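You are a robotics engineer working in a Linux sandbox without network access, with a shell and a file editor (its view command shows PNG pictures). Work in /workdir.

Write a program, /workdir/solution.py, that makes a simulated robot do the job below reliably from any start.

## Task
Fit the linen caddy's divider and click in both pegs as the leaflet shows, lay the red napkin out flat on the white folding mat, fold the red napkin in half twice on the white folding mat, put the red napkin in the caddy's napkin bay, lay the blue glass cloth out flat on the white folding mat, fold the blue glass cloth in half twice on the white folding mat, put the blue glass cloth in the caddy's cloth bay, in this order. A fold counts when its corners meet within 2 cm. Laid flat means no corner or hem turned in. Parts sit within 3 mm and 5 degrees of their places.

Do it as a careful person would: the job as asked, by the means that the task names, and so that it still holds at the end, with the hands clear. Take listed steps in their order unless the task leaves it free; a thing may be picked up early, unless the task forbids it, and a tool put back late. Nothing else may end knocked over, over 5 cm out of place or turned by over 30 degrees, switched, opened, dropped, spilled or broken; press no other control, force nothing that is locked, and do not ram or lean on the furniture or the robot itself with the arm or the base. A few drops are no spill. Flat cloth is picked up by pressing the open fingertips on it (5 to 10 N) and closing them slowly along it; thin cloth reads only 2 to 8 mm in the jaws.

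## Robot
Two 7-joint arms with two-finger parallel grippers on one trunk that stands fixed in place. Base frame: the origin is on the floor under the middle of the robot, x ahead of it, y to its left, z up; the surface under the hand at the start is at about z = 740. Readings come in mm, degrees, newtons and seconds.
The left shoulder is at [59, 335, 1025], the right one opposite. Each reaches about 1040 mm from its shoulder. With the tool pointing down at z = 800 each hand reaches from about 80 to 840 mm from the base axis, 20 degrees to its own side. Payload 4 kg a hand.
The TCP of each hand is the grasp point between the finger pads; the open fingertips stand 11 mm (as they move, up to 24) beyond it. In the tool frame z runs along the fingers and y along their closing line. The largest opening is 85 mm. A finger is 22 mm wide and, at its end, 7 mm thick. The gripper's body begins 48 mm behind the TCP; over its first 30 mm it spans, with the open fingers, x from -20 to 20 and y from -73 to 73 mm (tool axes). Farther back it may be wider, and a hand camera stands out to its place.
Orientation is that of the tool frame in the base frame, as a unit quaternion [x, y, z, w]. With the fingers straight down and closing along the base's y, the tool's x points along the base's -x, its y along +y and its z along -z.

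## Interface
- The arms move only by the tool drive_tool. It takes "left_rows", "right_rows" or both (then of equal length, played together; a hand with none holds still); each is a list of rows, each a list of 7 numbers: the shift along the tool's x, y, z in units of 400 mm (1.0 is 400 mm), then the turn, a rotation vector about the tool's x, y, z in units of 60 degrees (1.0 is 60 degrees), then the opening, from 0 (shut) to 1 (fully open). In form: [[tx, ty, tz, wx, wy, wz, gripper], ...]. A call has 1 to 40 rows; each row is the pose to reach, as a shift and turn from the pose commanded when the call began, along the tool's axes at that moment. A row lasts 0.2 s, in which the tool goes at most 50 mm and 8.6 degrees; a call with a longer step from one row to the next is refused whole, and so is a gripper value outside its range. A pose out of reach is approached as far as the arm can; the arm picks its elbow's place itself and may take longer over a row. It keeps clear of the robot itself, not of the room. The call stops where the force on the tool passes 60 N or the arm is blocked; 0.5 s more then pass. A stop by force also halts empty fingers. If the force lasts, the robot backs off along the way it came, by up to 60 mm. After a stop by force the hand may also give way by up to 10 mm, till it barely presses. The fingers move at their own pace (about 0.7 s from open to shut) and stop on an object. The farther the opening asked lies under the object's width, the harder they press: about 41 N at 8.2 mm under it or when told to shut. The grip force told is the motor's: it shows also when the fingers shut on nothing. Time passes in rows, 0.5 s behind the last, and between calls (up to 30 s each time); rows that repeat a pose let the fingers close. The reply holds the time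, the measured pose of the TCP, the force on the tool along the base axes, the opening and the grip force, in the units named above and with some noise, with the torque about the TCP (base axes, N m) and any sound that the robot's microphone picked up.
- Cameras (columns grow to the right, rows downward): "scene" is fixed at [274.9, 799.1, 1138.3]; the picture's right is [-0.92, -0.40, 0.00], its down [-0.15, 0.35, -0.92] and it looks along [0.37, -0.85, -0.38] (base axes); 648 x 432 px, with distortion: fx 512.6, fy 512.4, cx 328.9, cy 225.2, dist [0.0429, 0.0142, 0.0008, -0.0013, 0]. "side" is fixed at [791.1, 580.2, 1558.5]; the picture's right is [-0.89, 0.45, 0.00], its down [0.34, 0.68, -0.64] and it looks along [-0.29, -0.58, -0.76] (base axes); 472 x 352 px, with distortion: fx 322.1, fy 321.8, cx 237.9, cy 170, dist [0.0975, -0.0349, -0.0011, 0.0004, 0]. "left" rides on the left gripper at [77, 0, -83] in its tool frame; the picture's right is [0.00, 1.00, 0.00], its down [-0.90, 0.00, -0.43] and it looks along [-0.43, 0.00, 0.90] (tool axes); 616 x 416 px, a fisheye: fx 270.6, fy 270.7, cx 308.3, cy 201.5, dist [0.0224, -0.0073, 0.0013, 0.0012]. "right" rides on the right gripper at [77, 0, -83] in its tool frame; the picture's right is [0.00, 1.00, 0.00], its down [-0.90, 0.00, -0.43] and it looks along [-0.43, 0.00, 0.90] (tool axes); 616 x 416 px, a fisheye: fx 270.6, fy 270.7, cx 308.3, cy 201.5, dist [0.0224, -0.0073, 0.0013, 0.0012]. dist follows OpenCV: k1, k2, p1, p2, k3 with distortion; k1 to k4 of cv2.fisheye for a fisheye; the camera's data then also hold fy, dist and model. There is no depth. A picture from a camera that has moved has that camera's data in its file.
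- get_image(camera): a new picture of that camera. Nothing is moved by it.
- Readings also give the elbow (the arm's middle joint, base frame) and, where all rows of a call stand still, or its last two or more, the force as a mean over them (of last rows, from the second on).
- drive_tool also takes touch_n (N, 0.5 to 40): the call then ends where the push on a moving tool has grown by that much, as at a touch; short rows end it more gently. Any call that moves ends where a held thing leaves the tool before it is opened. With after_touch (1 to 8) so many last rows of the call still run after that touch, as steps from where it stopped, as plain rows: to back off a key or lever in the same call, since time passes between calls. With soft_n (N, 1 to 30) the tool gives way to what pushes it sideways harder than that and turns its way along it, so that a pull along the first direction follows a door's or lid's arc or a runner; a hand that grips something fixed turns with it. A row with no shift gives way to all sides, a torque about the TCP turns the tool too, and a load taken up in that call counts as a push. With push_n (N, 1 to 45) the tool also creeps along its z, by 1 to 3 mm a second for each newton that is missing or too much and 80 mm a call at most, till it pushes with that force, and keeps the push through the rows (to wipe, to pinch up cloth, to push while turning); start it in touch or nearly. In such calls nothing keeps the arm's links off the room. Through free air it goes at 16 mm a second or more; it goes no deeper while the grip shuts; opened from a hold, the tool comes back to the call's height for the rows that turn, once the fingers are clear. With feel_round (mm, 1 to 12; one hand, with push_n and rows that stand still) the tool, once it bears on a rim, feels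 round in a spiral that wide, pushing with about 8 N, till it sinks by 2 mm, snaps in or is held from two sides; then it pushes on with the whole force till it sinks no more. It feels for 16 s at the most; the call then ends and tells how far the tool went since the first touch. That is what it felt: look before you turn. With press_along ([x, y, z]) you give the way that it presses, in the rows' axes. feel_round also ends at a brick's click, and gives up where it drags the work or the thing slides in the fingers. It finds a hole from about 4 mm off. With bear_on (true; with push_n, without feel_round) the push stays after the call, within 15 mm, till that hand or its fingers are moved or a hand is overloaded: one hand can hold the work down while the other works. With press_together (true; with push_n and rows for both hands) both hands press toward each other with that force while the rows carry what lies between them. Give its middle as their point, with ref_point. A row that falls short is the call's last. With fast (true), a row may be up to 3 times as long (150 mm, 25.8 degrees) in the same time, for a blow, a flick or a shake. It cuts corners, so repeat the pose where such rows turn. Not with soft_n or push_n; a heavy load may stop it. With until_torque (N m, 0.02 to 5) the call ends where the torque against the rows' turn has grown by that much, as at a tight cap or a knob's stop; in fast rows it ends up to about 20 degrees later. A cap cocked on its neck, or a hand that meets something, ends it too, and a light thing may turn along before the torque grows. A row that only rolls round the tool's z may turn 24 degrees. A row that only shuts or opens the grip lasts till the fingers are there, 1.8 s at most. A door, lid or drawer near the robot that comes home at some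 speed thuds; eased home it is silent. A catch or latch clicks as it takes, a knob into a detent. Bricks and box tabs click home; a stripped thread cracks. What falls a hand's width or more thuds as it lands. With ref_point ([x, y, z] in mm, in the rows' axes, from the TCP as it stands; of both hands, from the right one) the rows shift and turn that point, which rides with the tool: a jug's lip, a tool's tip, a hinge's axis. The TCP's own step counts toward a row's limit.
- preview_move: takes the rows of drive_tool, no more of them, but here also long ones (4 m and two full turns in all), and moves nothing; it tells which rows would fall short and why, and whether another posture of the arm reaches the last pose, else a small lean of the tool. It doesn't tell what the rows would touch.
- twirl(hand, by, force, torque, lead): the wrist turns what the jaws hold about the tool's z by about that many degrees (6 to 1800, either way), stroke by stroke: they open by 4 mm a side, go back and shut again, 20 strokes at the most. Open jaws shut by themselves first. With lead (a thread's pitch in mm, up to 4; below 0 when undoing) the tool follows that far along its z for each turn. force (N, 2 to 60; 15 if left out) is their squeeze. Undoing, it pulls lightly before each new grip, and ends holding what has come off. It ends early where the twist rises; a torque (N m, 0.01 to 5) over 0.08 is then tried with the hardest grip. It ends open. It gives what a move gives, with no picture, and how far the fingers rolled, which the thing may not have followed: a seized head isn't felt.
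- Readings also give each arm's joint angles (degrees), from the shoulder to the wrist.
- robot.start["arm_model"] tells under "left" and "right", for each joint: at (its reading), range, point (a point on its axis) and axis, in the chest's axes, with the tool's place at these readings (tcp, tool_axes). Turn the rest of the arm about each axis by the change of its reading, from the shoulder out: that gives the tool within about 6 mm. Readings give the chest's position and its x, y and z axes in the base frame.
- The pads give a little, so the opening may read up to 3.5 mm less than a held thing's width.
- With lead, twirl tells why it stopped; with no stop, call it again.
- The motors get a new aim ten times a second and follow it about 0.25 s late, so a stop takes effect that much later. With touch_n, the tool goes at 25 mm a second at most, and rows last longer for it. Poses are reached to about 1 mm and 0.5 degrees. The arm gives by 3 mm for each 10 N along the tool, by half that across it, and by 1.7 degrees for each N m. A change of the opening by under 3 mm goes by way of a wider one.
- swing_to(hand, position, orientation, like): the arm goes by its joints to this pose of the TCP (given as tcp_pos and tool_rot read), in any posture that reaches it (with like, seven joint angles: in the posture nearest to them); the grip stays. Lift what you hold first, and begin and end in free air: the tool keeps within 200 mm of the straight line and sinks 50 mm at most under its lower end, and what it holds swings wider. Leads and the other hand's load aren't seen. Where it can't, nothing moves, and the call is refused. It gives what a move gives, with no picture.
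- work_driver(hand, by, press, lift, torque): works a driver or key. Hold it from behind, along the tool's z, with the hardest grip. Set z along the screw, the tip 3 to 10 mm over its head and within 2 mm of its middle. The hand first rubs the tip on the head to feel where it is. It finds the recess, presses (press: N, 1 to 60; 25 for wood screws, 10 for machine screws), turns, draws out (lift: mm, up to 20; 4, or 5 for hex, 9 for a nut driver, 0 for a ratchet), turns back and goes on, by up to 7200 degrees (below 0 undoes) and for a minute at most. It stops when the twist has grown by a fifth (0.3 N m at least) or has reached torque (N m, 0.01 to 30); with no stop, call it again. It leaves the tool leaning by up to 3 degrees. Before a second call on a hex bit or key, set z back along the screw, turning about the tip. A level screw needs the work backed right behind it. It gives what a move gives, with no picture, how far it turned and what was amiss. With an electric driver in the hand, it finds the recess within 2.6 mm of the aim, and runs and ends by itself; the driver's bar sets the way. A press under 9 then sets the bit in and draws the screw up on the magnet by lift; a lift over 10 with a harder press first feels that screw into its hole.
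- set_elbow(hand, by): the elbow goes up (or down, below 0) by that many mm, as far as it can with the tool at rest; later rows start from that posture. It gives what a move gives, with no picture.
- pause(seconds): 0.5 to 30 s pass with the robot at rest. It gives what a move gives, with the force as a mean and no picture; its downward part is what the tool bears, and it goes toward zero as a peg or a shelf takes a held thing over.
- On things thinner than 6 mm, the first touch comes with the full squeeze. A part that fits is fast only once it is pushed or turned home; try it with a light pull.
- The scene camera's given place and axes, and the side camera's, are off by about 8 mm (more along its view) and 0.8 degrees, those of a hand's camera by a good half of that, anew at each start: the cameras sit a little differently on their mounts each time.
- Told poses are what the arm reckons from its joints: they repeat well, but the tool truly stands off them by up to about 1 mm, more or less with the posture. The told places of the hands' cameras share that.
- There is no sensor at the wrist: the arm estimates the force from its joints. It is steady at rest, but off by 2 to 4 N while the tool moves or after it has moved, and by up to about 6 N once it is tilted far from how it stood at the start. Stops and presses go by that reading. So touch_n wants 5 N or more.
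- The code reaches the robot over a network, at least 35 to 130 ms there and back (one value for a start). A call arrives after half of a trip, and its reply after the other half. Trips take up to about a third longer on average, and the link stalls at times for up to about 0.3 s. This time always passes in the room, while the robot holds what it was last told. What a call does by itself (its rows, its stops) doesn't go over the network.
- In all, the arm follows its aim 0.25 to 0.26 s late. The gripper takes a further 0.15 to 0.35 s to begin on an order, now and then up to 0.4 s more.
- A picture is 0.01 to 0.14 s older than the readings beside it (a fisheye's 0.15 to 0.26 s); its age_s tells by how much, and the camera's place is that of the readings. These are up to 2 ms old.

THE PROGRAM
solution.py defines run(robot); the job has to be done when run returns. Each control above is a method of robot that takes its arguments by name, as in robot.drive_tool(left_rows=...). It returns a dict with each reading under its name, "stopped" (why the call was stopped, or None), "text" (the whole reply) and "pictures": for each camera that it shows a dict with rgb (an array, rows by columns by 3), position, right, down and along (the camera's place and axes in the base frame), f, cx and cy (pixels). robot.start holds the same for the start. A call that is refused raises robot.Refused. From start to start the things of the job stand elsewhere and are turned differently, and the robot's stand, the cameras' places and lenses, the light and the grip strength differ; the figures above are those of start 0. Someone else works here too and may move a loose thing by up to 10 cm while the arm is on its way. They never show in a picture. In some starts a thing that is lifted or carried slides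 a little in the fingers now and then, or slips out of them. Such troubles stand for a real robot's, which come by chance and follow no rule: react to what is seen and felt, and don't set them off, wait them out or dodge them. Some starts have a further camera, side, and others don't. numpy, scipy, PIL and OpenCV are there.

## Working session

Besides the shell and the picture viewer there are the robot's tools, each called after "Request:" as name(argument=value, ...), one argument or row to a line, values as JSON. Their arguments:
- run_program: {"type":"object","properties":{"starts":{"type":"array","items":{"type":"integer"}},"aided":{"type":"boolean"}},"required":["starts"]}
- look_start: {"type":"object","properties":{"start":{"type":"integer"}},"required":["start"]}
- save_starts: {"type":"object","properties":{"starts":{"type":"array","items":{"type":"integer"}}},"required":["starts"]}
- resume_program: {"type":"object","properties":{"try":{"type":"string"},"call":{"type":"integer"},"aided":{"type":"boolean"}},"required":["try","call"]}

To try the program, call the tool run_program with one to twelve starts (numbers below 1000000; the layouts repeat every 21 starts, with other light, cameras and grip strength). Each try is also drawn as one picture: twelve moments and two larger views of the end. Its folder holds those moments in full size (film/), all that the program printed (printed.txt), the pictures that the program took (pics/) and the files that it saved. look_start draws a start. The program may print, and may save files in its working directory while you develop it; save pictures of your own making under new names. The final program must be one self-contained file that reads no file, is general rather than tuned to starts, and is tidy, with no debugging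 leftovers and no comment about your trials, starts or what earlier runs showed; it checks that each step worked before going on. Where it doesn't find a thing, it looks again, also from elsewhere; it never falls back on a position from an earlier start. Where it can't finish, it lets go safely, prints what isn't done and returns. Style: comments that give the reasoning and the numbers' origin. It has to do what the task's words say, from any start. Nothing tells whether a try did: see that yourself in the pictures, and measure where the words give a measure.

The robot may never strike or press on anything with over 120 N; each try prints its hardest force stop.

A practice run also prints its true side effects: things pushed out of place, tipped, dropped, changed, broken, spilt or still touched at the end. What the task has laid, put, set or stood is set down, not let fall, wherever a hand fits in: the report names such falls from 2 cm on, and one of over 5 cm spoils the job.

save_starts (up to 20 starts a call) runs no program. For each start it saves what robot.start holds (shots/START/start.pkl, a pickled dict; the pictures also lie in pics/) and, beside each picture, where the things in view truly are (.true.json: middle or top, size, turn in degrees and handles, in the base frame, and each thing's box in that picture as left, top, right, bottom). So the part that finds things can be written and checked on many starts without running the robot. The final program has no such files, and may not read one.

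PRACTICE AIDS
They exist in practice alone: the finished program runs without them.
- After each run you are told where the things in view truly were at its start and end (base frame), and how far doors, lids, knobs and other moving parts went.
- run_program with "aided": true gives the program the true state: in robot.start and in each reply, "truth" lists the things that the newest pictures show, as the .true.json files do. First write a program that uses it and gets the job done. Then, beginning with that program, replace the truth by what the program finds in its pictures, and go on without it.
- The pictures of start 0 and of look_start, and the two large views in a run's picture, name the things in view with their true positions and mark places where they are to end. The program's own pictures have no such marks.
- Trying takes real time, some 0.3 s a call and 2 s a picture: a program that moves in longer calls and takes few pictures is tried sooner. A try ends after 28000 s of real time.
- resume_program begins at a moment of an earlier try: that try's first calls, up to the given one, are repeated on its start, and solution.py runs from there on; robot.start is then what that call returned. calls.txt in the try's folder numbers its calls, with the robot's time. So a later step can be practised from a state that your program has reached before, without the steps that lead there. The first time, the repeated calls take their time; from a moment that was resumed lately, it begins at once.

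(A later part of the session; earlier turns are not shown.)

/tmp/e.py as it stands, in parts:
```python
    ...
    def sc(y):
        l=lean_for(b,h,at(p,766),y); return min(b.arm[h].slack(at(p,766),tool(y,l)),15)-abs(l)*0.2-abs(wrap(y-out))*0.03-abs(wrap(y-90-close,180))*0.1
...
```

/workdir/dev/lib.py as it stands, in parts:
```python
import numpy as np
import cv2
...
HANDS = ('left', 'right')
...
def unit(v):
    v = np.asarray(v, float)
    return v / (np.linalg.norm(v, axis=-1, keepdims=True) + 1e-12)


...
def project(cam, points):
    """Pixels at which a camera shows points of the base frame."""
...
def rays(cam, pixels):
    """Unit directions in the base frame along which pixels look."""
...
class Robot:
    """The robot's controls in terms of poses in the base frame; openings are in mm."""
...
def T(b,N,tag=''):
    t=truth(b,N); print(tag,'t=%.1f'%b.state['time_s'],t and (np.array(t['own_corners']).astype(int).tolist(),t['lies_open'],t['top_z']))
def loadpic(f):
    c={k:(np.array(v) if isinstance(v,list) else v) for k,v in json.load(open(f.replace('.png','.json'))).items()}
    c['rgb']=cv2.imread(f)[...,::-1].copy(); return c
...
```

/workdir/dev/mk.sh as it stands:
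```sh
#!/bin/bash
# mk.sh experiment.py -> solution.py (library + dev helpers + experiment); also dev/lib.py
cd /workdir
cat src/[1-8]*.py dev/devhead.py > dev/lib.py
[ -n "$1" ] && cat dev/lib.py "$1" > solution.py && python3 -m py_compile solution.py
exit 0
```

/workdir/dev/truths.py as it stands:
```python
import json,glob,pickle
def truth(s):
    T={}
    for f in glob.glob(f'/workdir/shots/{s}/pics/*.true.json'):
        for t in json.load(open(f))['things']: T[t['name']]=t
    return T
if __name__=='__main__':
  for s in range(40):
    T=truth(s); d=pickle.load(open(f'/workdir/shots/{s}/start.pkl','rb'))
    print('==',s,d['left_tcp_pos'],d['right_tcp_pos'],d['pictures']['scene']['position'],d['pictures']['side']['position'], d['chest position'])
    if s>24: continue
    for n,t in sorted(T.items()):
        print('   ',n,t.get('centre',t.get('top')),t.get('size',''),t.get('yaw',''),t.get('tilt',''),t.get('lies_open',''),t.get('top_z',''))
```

View /workdir/view/a.png

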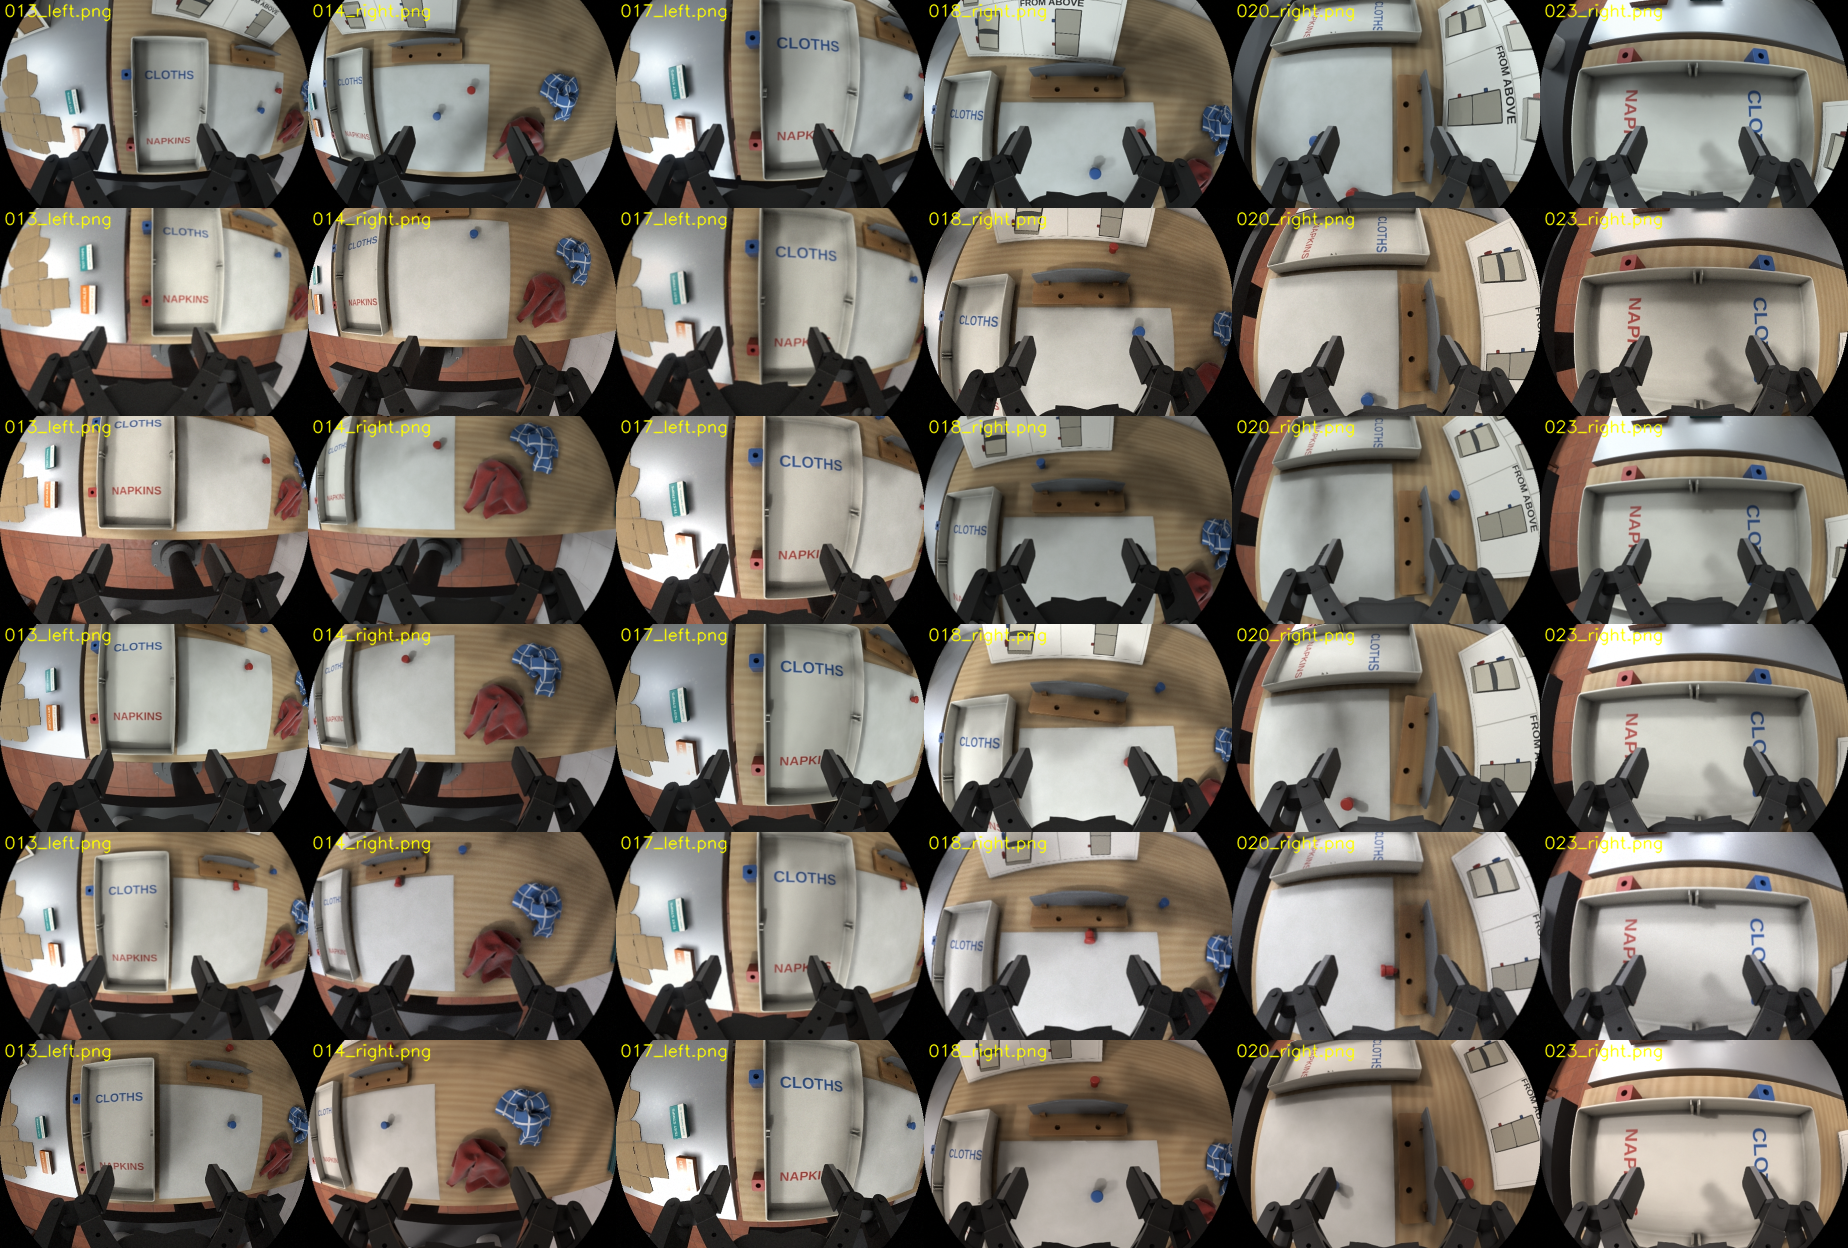

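```bash
cd /workdir; cat > src/30_eyes.py <<'E'


# ---------------------------------------------------------------- pictures

TABLE = 740.0  # height of the work surface, as the robot's description gives it


def camera_axes(cam):
    return np.array([cam['right'], cam['down'], cam['along']], float).T


def remounted(cam, error):
    """A picture's camera after a shift (mm) and a turn (degrees) in its own axes."""
    axes = camera_axes(cam)
    turned = axes @ Rotation.from_rotvec(np.radians(error[3:])).as_matrix()
    return dict(cam, position=cam['position'] + axes @ error[:3],
                right=turned[:, 0], down=turned[:, 1], along=turned[:, 2])


def free_pixels(cam, place, axes, opening):
    """The pixels of a hand's picture that lie inside the lens circle and show no gripper."""
    rows, columns = np.indices(cam['rgb'].shape[:2])
    free = (np.hypot(columns - cam['cx'], rows - cam['cy']) < 1.08 * cam['f']).astype(np.uint8)
    # Cross-sections (half width, inner y, outer y, z) of a finger and of the body, 2 mm too large.
    gap, tip = opening / 2, 26 - 13 * (opening / Robot.FULL) ** 3
    pad = [(13, gap - 2, gap + 10, tip), (14, gap - 2, gap + 12, tip - 40)]
    links = [(21, gap - 4, gap + 28, tip - 38), (22, 0, 76, -62)]
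    body = [(39, 0, 48, -62), (42, 0, 76, -85)]
    for side in (1, -1):
        for part in (pad, links, body):
            ends = np.array([[(x, side * y, z) for x in (-half, half) for y in np.linspace(inner, outer, 5)]
                             for half, inner, outer, z in part])
            points = np.concatenate([ends[0] + (ends[1] - ends[0]) * s for s in np.linspace(0, 1, 5)])
            cv2.fillConvexPoly(free, cv2.convexHull(project(cam, points @ axes.T + place).astype(np.int32)), 0)
    return free


class TopView:
    """A picture redrawn as seen from straight above, true to scale on the level z."""

    def __init__(self, cam, centre, half, z, scale=1.0):
        self.cam, self.scale, self.z = cam, scale, z
        self.origin = np.array(centre[:2], float) - half
        steps = np.arange(0, 2 * half, scale)
        self.grid = np.stack(np.meshgrid(self.origin[0] + steps, self.origin[1] + steps, [z], indexing='ij'), -1)[:, :, 0]
        pixels = project(cam, self.grid).astype(np.float32)
        self.rgb = cv2.remap(cam['rgb'], pixels, None, cv2.INTER_LINEAR)
        self.seen = cv2.remap(cam['free'], pixels, None, cv2.INTER_NEAREST) > 0

    def points(self, cells):
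        """Base-frame points of cells given as OpenCV gives them (column, row)."""
        flat = self.origin + np.asarray(cells, float)[..., ::-1] * self.scale
        return np.concatenate([flat, np.full_like(flat[..., :1], self.z)], -1)

    def sample(self, values, points):
        cells = (np.asarray(points, float)[..., :2] - self.origin) / self.scale
        return ndimage.map_coordinates(values.astype(np.float32), np.moveaxis(cells, -1, 0), order=1, mode='nearest')


def mount_error(pictures, centre):
    """How a hand camera sits off its told place, from pictures of one scene out of several poses.

    The rays to a feature from two poses must meet. Returns the error and its standard deviation."""
    sift, found = cv2.SIFT_create(contrastThreshold=0.012), []
    for cam in pictures:
        view = TopView(cam, centre, 450, TABLE + 10, 1.2)
        marks, looks = sift.detectAndCompute(cv2.cvtColor(view.rgb, cv2.COLOR_RGB2GRAY),
                                             ndimage.binary_erosion(view.seen, iterations=8).astype(np.uint8))
        if len(marks) > 1:
            found.append((cam, view.points([mark.pt for mark in marks]), looks))
    pairs = []
    for (one, here, looks), (other, there, others) in itertools.combinations(found, 2):
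        # Things on the table are under 60 mm high, so a true match is never far off in the top view.
        nearby = (np.linalg.norm(here[:, None] - there, axis=2) < 45).astype(np.uint8)
        matches = [m[0] for m in cv2.BFMatcher().knnMatch(looks, others, k=2, mask=nearby)
                   if len(m) == 2 and m[0].distance < min(0.75 * m[1].distance, 250)]
        if matches:
            pairs.append((one, project(one, here[[m.queryIdx for m in matches]]),
                          other, project(other, there[[m.trainIdx for m in matches]])))

    def misses(error):
        """By how many pixels each pair of rays fails to meet."""
        out = [np.zeros(0)]
        for one, here, other, there in pairs:
            one, other = remounted(one, error), remounted(other, error)
            a, b, base = rays(one, here), rays(other, there), unit(other['position'] - one['position'])
            out.append(one['f'] * np.cross(a, b) @ base / np.sqrt((np.cross(base, a) ** 2 + np.cross(base, b) ** 2).sum(1)))
        return np.concatenate(out)

    usual = np.array([4, 4, 7, 0.4, 0.4, 0.4])  # the description's figures for a hand camera
    error = np.zeros(6)
    for limit in (10, 4, 2, 1.2):
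        good = np.abs(misses(error)) < limit
        fit = optimize.least_squares(lambda e: np.r_[misses(e)[good] / 0.4, e / usual], error, loss='soft_l1')
        error = fit.x
    print('pairs', good.sum(), len(good), misses(error)[good].std().round(2))  #DEV
    return error, np.sqrt(np.diag(np.linalg.pinv(fit.jac.T @ fit.jac)))
E
sed -i 's/^import numpy as np/import itertools\n\nimport numpy as np/' src/10_geometry.py
cat >> dev/devhead.py <<'E'
def tool_of(c):
    F=camera_axes(c); M=np.array([[0,1,0],[-.9,0,-.43],[-.43,0,.9]]).T; M/=np.linalg.norm(M,axis=0); R=F@np.linalg.inv(M); return c['position']-R@[77,0,-83],R
def loadhand(f,err=None,g=85):
    c=loadpic(f); p,R=tool_of(c)
    if err is not None: c=remounted(c,err)
    c['free']=free_pixels(c,p,R,g); return c
E
dev/mk.sh; cat > dev/cal.py <<'E'
import sys,glob; sys.path.insert(0,'/workdir/dev')
import lib; from lib import *
print=lib.print=lib._print
from truths import truth as TT
np.set_printoptions(precision=2)
E={}
for s in (1,5,11,14,15,16):
    for h in HANDS:
        fs=sorted(glob.glob('runs/024_start%d/pics/0*_%s.png'%(s,h)))
        cs=[loadhand(f) for f in fs]; t=time.time(); c=[480,200 if h=='left' else -230]
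        e,sd=mount_error(cs[:4],c); print(s,h,e,sd,round(time.time()-t,1)); E[s,h]=e
        print('   nostart',*mount_error(cs[1:4],c))
        print('   all',*mount_error(cs,c))
pickle.dump(E,open('dev/err024.pkl','wb'))
c=loadhand(fs[3],e); o=c['rgb'][...,::-1].copy(); o[c['free']==0,1]=120
c=loadhand('runs/022_start2/pics/112_left.png',None,6); o2=c['rgb'][...,::-1].copy(); o2[c['free']==0,1]=120
cv2.imwrite('view/a.png',np.hstack([o,o2]))
E
python3 dev/cal.py | paste - - 
```

```text
pairs 404 511 0.3	1 left [ 2.78  0.29 -2.39 -0.18  0.07  0.38] [0.23 0.39 0.29 0.05 0.03 0.05] 0.8
pairs 245 312 0.3	   nostart [ 2.21  0.14 -0.14 -0.29  0.15  0.4 ] [0.26 1.91 6.17 0.07 0.03 0.05]
pairs 635 786 0.34	   all [ 2.18  0.52 -2.09 -0.16  0.13  0.26] [0.17 0.25 0.2  0.04 0.02 0.04]
pairs 220 304 0.39	1 right [ 0.48 -2.75 -0.41  0.14  0.37  0.06] [0.14 0.37 0.46 0.05 0.02 0.06] 0.7
pairs 193 244 0.37	   nostart [ 0.49 -2.6   0.18  0.13  0.37  0.11] [0.14 2.12 6.38 0.05 0.02 0.06]
pairs 622 875 0.47	   all [-1.26 -0.74  3.43  0.25  0.5  -0.37] [0.17 0.18 0.31 0.02 0.02 0.03]
pairs 404 455 0.35	5 left [  5.     2.72 -10.41  -0.5    0.14  -0.3 ] [0.32 0.13 0.19 0.02 0.04 0.06] 0.8
pairs 227 246 0.36	   nostart [ 2.84  3.1  -8.56 -0.53  0.3   0.99] [ 0.39  2.99 11.37  0.02  0.05  0.31]
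pairs 587 688 0.36	   all [  5.8    3.48 -10.15  -0.4    0.03  -0.35] [0.23 0.27 0.15 0.04 0.03 0.04]
pairs 278 444 0.4	5 right [-2.26 -1.54  5.6  -0.05 -0.3   0.05] [0.35 0.46 0.31 0.05 0.03 0.05] 0.9
pairs 177 242 0.35	   nostart [-1.35 -3.94  1.99 -0.18 -0.38  0.1 ] [0.34 2.48 6.89 0.09 0.03 0.08]
pairs 641 1024 0.37	   all [-3.9  -0.96  5.68  0.   -0.15 -0.01] [0.19 0.19 0.23 0.02 0.02 0.02]
pairs 419 568 0.31	11 left [-3.54 -1.56  1.07  0.05 -0.08 -0.66] [0.18 0.29 0.29 0.04 0.02 0.04] 0.8
pairs 347 457 0.31	   nostart [-3.54 -1.67  0.64  0.06 -0.08 -0.68] [0.25 2.   6.21 0.04 0.03 0.04]
pairs 590 798 0.33	   all [-3.69 -1.45  1.71  0.03 -0.04 -0.53] [0.16 0.25 0.2  0.03 0.02 0.02]
pairs 200 278 0.35	11 right [ 0.33  0.71 -6.99 -0.27  0.06  0.24] [0.21 0.31 0.6  0.04 0.02 0.06] 0.9
pairs 143 164 0.32	   nostart [ 0.23  2.18 -1.16 -0.29  0.07  0.28] [0.22 1.89 6.57 0.05 0.03 0.08]
pairs 249 368 0.38	   all [ 0.25  0.61 -6.9  -0.29  0.06  0.29] [0.2  0.27 0.52 0.03 0.02 0.03]
pairs 587 767 0.33	14 left [-3.76  0.39  1.24 -0.18 -0.28 -0.05] [0.18 0.38 0.34 0.05 0.02 0.04] 0.8
pairs 304 372 0.36	   nostart [-3.53  1.54  0.19  0.02 -0.31 -0.1 ] [0.34 1.87 6.31 0.05 0.04 0.06]
pairs 763 993 0.3	   all [-3.67 -1.2   0.42 -0.36 -0.31 -0.08] [0.16 0.25 0.19 0.03 0.02 0.03]
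pairs 252 336 0.42	14 right [-1.13  6.48  7.51  0.61  0.06  0.56] [0.38 0.14 0.28 0.02 0.05 0.07] 0.8
pairs 163 203 0.44	   nostart [-0.69  4.2  -3.11  0.69  0.01  0.53] [0.75 1.96 7.44 0.02 0.07 0.37]
pairs 294 447 0.45	   all [-1.67  5.84  7.66  0.51  0.13  0.5 ] [0.34 0.3  0.24 0.04 0.04 0.03]
pairs 517 620 0.38	15 left [ 7.63  1.65 -6.48  0.01 -0.18  0.24] [0.25 0.26 0.28 0.03 0.03 0.06] 0.8
pairs 264 309 0.4	   nostart [ 6.54  3.2  -4.42  0.15 -0.07  0.49] [0.65 2.21 8.25 0.02 0.05 0.15]
pairs 685 826 0.37	   all [ 7.78  1.24 -6.79 -0.03 -0.19  0.18] [0.22 0.22 0.18 0.03 0.03 0.04]
pairs 246 330 0.46	15 right [-0.17  5.37  8.45  0.33  0.07  0.12] [0.06 0.69 0.28 0.11 0.02 0.06] 0.9
pairs 159 197 0.45	   nostart [-0.27  3.49 -6.17  0.67  0.12  0.38] [0.01 2.48 9.59 0.03 0.02 0.08]
pairs 342 511 0.47	   all [-0.03  3.73  8.05  0.08  0.02  0.1 ] [0.1  0.32 0.25 0.05 0.02 0.03]
pairs 561 850 0.38	16 left [-4.39  1.89  1.46  0.26 -0.31  0.38] [0.22 0.27 0.15 0.04 0.03 0.03] 0.9
pairs 263 352 0.46	   nostart [-4.54  4.04 -0.23  0.61 -0.23 -0.04] [0.5  1.82 6.74 0.02 0.05 0.16]
pairs 755 1146 0.39	   all [-4.85  0.29  1.31  0.05 -0.28  0.3 ] [0.2  0.22 0.13 0.03 0.02 0.02]
pairs 318 416 0.44	16 right [ 2.68 -0.06  8.57 -0.07 -0.3   0.42] [0.4  0.54 0.74 0.08 0.06 0.08] 0.7
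pairs 145 182 0.42	   nostart [ 3.44 -0.43  0.97  0.25 -0.37  0.46] [0.51 2.   6.19 0.09 0.06 0.1 ]
pairs 403 561 0.46	   all [ 3.32 -0.15 11.02 -0.18 -0.38  0.55] [0.27 0.32 0.39 0.05 0.04 0.03]
```

View /workdir/view/a.png

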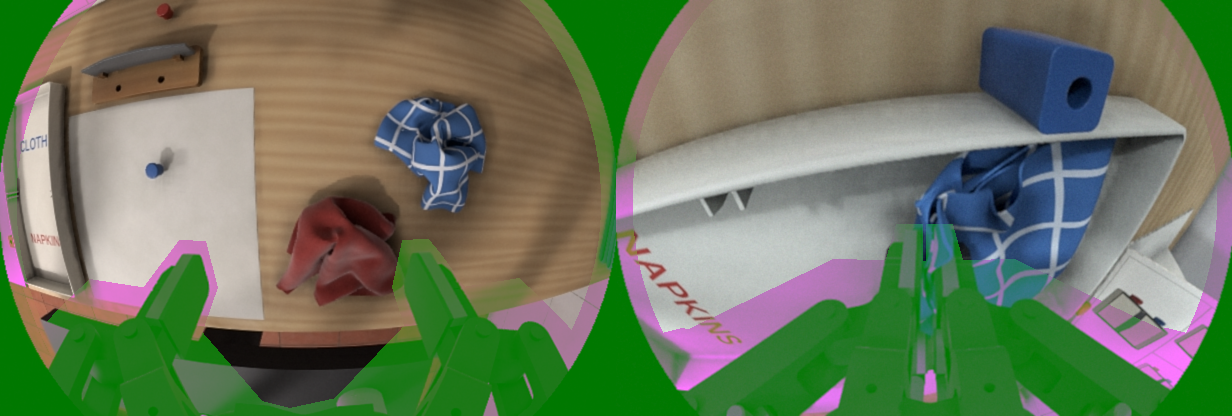

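```bash
cd /workdir; cat > dev/fing.py <<'E'
import sys,glob; sys.path.insert(0,'/workdir/dev')
import lib; from lib import *
print=lib.print=lib._print
E=pickle.load(open('dev/err024.pkl','rb')); ims=[]
for (s,h),e in E.items():
    f=sorted(glob.glob('runs/024_start%d/pics/0*_%s.png'%(s,h)))[4]; c0=loadpic(f); p,R=tool_of(c0); c=remounted(c0,e)
    row=[]
    for side in (-1,1):
        x0=160 if side<0 else 385; y0=245; S=3
        im=cv2.resize(c['rgb'][y0:y0+90,x0:x0+75,::-1],None,fx=S,fy=S,interpolation=cv2.INTER_CUBIC); im=np.clip(im*1.6,0,255).astype(np.uint8)
        for P in [(11,42.6,11),(11,49.6,11),(-11,42.6,11),(-11,42.6,-26),(11,49.6,-15)]:
            u=project(c,p+R@(np.array(P)*[1,side,1])); cv2.circle(im,tuple(np.round((u-[x0,y0]+0.5)*S).astype(int)),2,(0,0,255),-1)
        row.append(im)
    ims.append(np.hstack(row))
cv2.imwrite('view/a.png',np.vstack([np.hstack(ims[i:i+4]) for i in range(0,12,4)]))
E
python3 dev/fing.py
```

```text
(no output)
```

View /workdir/view/a.png

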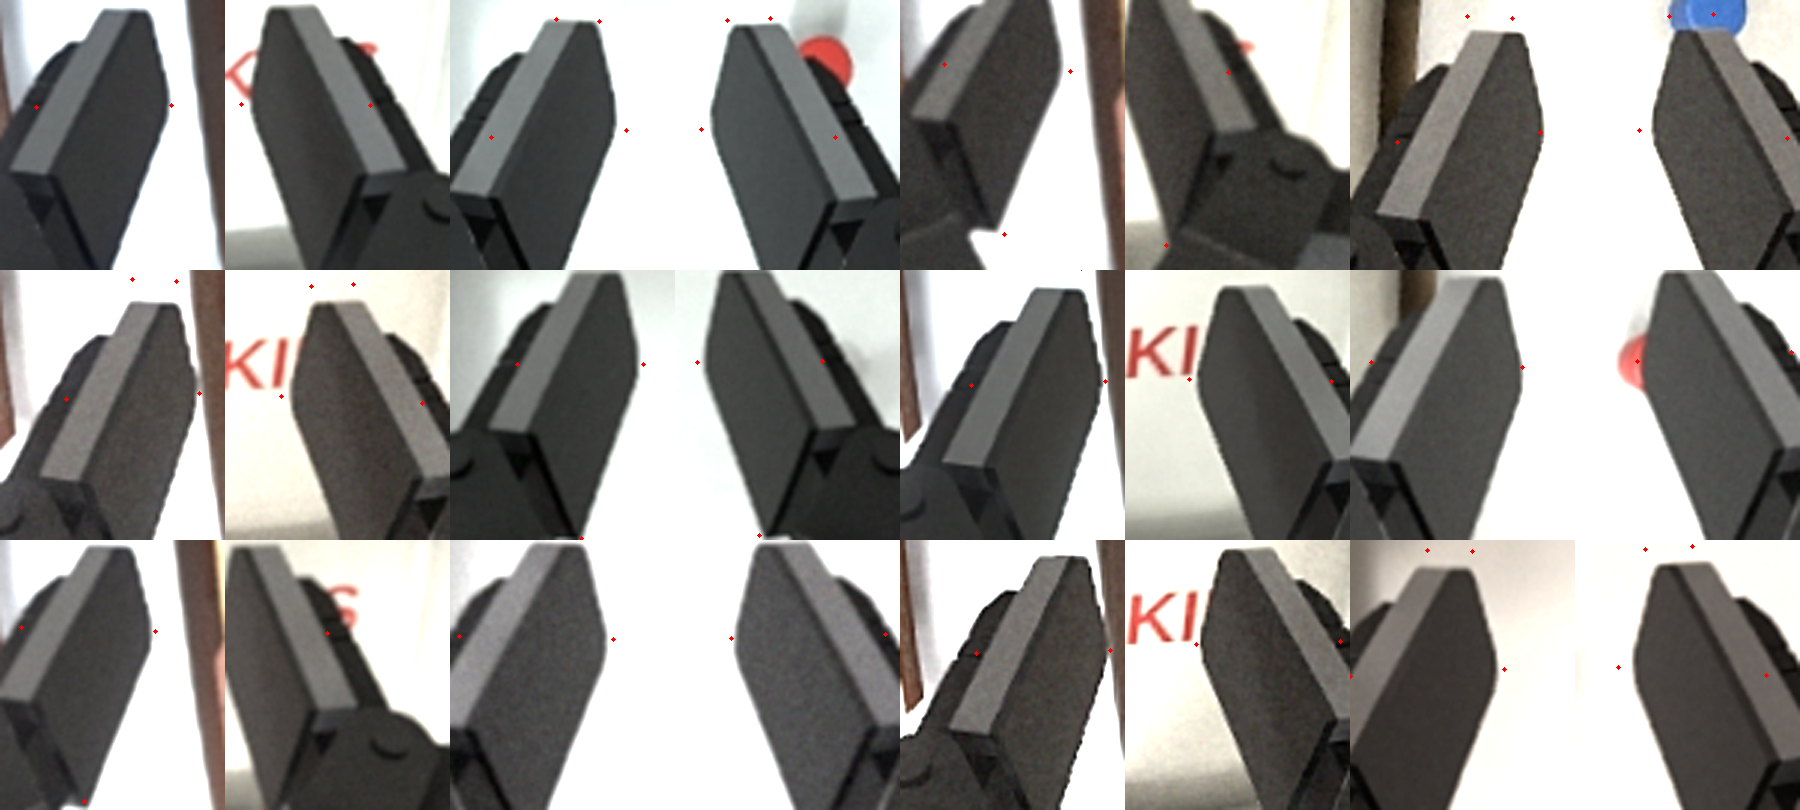

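```bash
cd /workdir; cat >> dev/devhead.py <<'E'
_mounts={}
def tool_at(c,s,h):
    if (s,h) not in _mounts:
        st=pickle.load(open('/workdir/shots/%d/start.pkl'%s,'rb')); c0=st['pictures'][h]; R=Rotation.from_quat(st[h+'_tool_rot']).as_matrix()
        _mounts[s,h]=(R.T@(np.array(c0['position'])-st[h+'_tcp_pos']),R.T@camera_axes(c0),st[h+'_opening'])
    t,M,g=_mounts[s,h]; R=Rotation.from_matrix(camera_axes(c)@np.linalg.inv(M)).as_matrix(); return c['position']-R@t,R,g
E
dev/mk.sh; cat > dev/fing.py <<'E'
import sys,glob; sys.path.insert(0,'/workdir/dev')
import lib; from lib import *
print=lib.print=lib._print
np.set_printoptions(precision=2)
E=pickle.load(open('dev/err024.pkl','rb'))
def tipshift(light,c,p,R,g,side,G):
    X,Y,Z=G
    rim=np.array([(X,g/2+Y+6,Z),(X,g/2+Y,Z),(-X,g/2+Y,Z),(-X,g/2+Y,Z-22)])*[1,side,1]
    pts=np.concatenate([a+(b-a)*np.linspace(.2,.8,6)[:,None] for a,b in zip(rim,rim[1:])])
    d=np.repeat(unit(np.diff(rim,axis=0)),6,0)
    u=project(c,pts@R.T+p); t=unit(project(c,(pts+d)@R.T+p)-u); n=side*np.c_[-t[:,1],t[:,0]]
    best=np.zeros(2)
    for span,step in ((30,1),(1.5,.1)):
        sh=best+np.stack(np.meshgrid(*[np.arange(-span,span+step,step)]*2),-1).reshape(-1,1,2)
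        f=lambda q: ndimage.map_coordinates(light,np.moveaxis(q[...,::-1],-1,0),order=1)
        o,i=f(u+sh+n),f(u+sh-n); sc=(o-i).mean(1); best=sh[sc.argmax(),0]
    return best,sc.max()
out=[]
for (s,h),e in E.items():
    fs=sorted(glob.glob('runs/024_start%d/pics/0*_%s.png'%(s,h)))[:4]; cs=[loadpic(f) for f in fs]; c0=cs[-1]; p,R,g=tool_at(c0,s,h); c=remounted(c0,e)
    light=ndimage.gaussian_filter(np.max([k['rgb'].mean(2) for k in cs],0),0.7)
    a,b=[tipshift(light,c,p,R,g,side,(11,0,11)) for side in (-1,1)]
    print(s,h,lib._mounts[s,h][0],g,a[0],b[0],round(a[1]),round(b[1])); out.append(np.r_[a[0],b[0]])
o=np.array(out); q=np.c_[(o[:,0]+o[:,2])/2,o[:,2]-o[:,0],(o[:,1]+o[:,3])/2,o[:,3]-o[:,1]]; print('lateral,spread,vertical,roll',q.mean(0),q.std(0))
E
python3 dev/fing.py
```

```text
1 left [ 77.43  -0.11 -83.15] 85.2 [1.1 2.8] [2.3 2.3] 77 57
1 right [ 77.47   0.1  -82.21] 85.2 [-0.9 -2.8] [ 2.  -1.5] 73 52
5 left [ 78.07  -0.1  -83.04] 85.1 [-1.8  1.8] [1.  0.5] 79 51
5 right [ 77.04  -0.05 -82.45] 85.1 [ 2.8 -1.2] [ 2.2 -2. ] 77 65
11 left [ 77.5  -0.5 -83.4] 85.2 [-1.   4.9] [0.1 4.7] 71 61
11 right [ 77.3   0.1 -82.4] 85.2 [-0.2  1. ] [0.5 3.4] 49 58
14 left [ 77.8   0.4 -82.8] 85.2 [0.9 0.4] [0.9 4.9] 69 66
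14 right [ 77.04   0.15 -82.45] 85.2 [ 3.3 10. ] [-0.7  4.3] 62 42
15 left [ 77.9    0.56 -82.9 ] 85.3 [1.4 4.1] [2.5 4.9] 69 72
15 right [ 77.3   0.2 -82.2] 85.3 [0.4 1.5] [-0.7  2.3] 65 38
16 left [ 77.27  -0.7  -83.21] 85.1 [-0.9  2. ] [-0.5  1.8] 56 69
16 right [ 77.   -0.5 -82.3] 85.1 [-0.8  0.8] [3.2 0.3] 69 35
lateral,spread,vertical,roll [0.71 0.71 2.13 0.05] [1.   2.01 2.49 2.32]
```

```bash
cd /workdir; ls; ls src dev runs | head -120
```

```text
__pycache__
dev
log.txt
pics
runs
shots
solution.py
src
start0
view
dev:
__pycache__
base.py
cal.py
crops.py
devhead.py
e1.py
e10.py
e11.py
e12.py
e13.py
e14.py
e15.py
e16.py
e17.py
e18.py
e19.py
e2.py
e20.py
e3.py
e4.py
e5.py
e6.py
e7.py
e8.py
e9.py
err024.pkl
fing.py
k0.py
last.sh
lib.py
looks.py
mk.sh
mont.py
ov.py
prim.py
prim2.py
prim3.py
truths.py
x.sh

runs:
003_start0
004_start0
005_start18
005_start2
006_start0
006_start18
006_start2
007_start18
008_start18
009_start18
010_start18
010_start2
011_start2
012_start2
013_start2
014_start2
015_start2
016_start2
017_start2
018_start2
019_start2
020_start2
021_start2
022_start2
023_start0
024_start1
024_start11
024_start14
024_start15
024_start16
024_start5

src:
10_geometry.py
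20_motion.py
30_eyes.py
```

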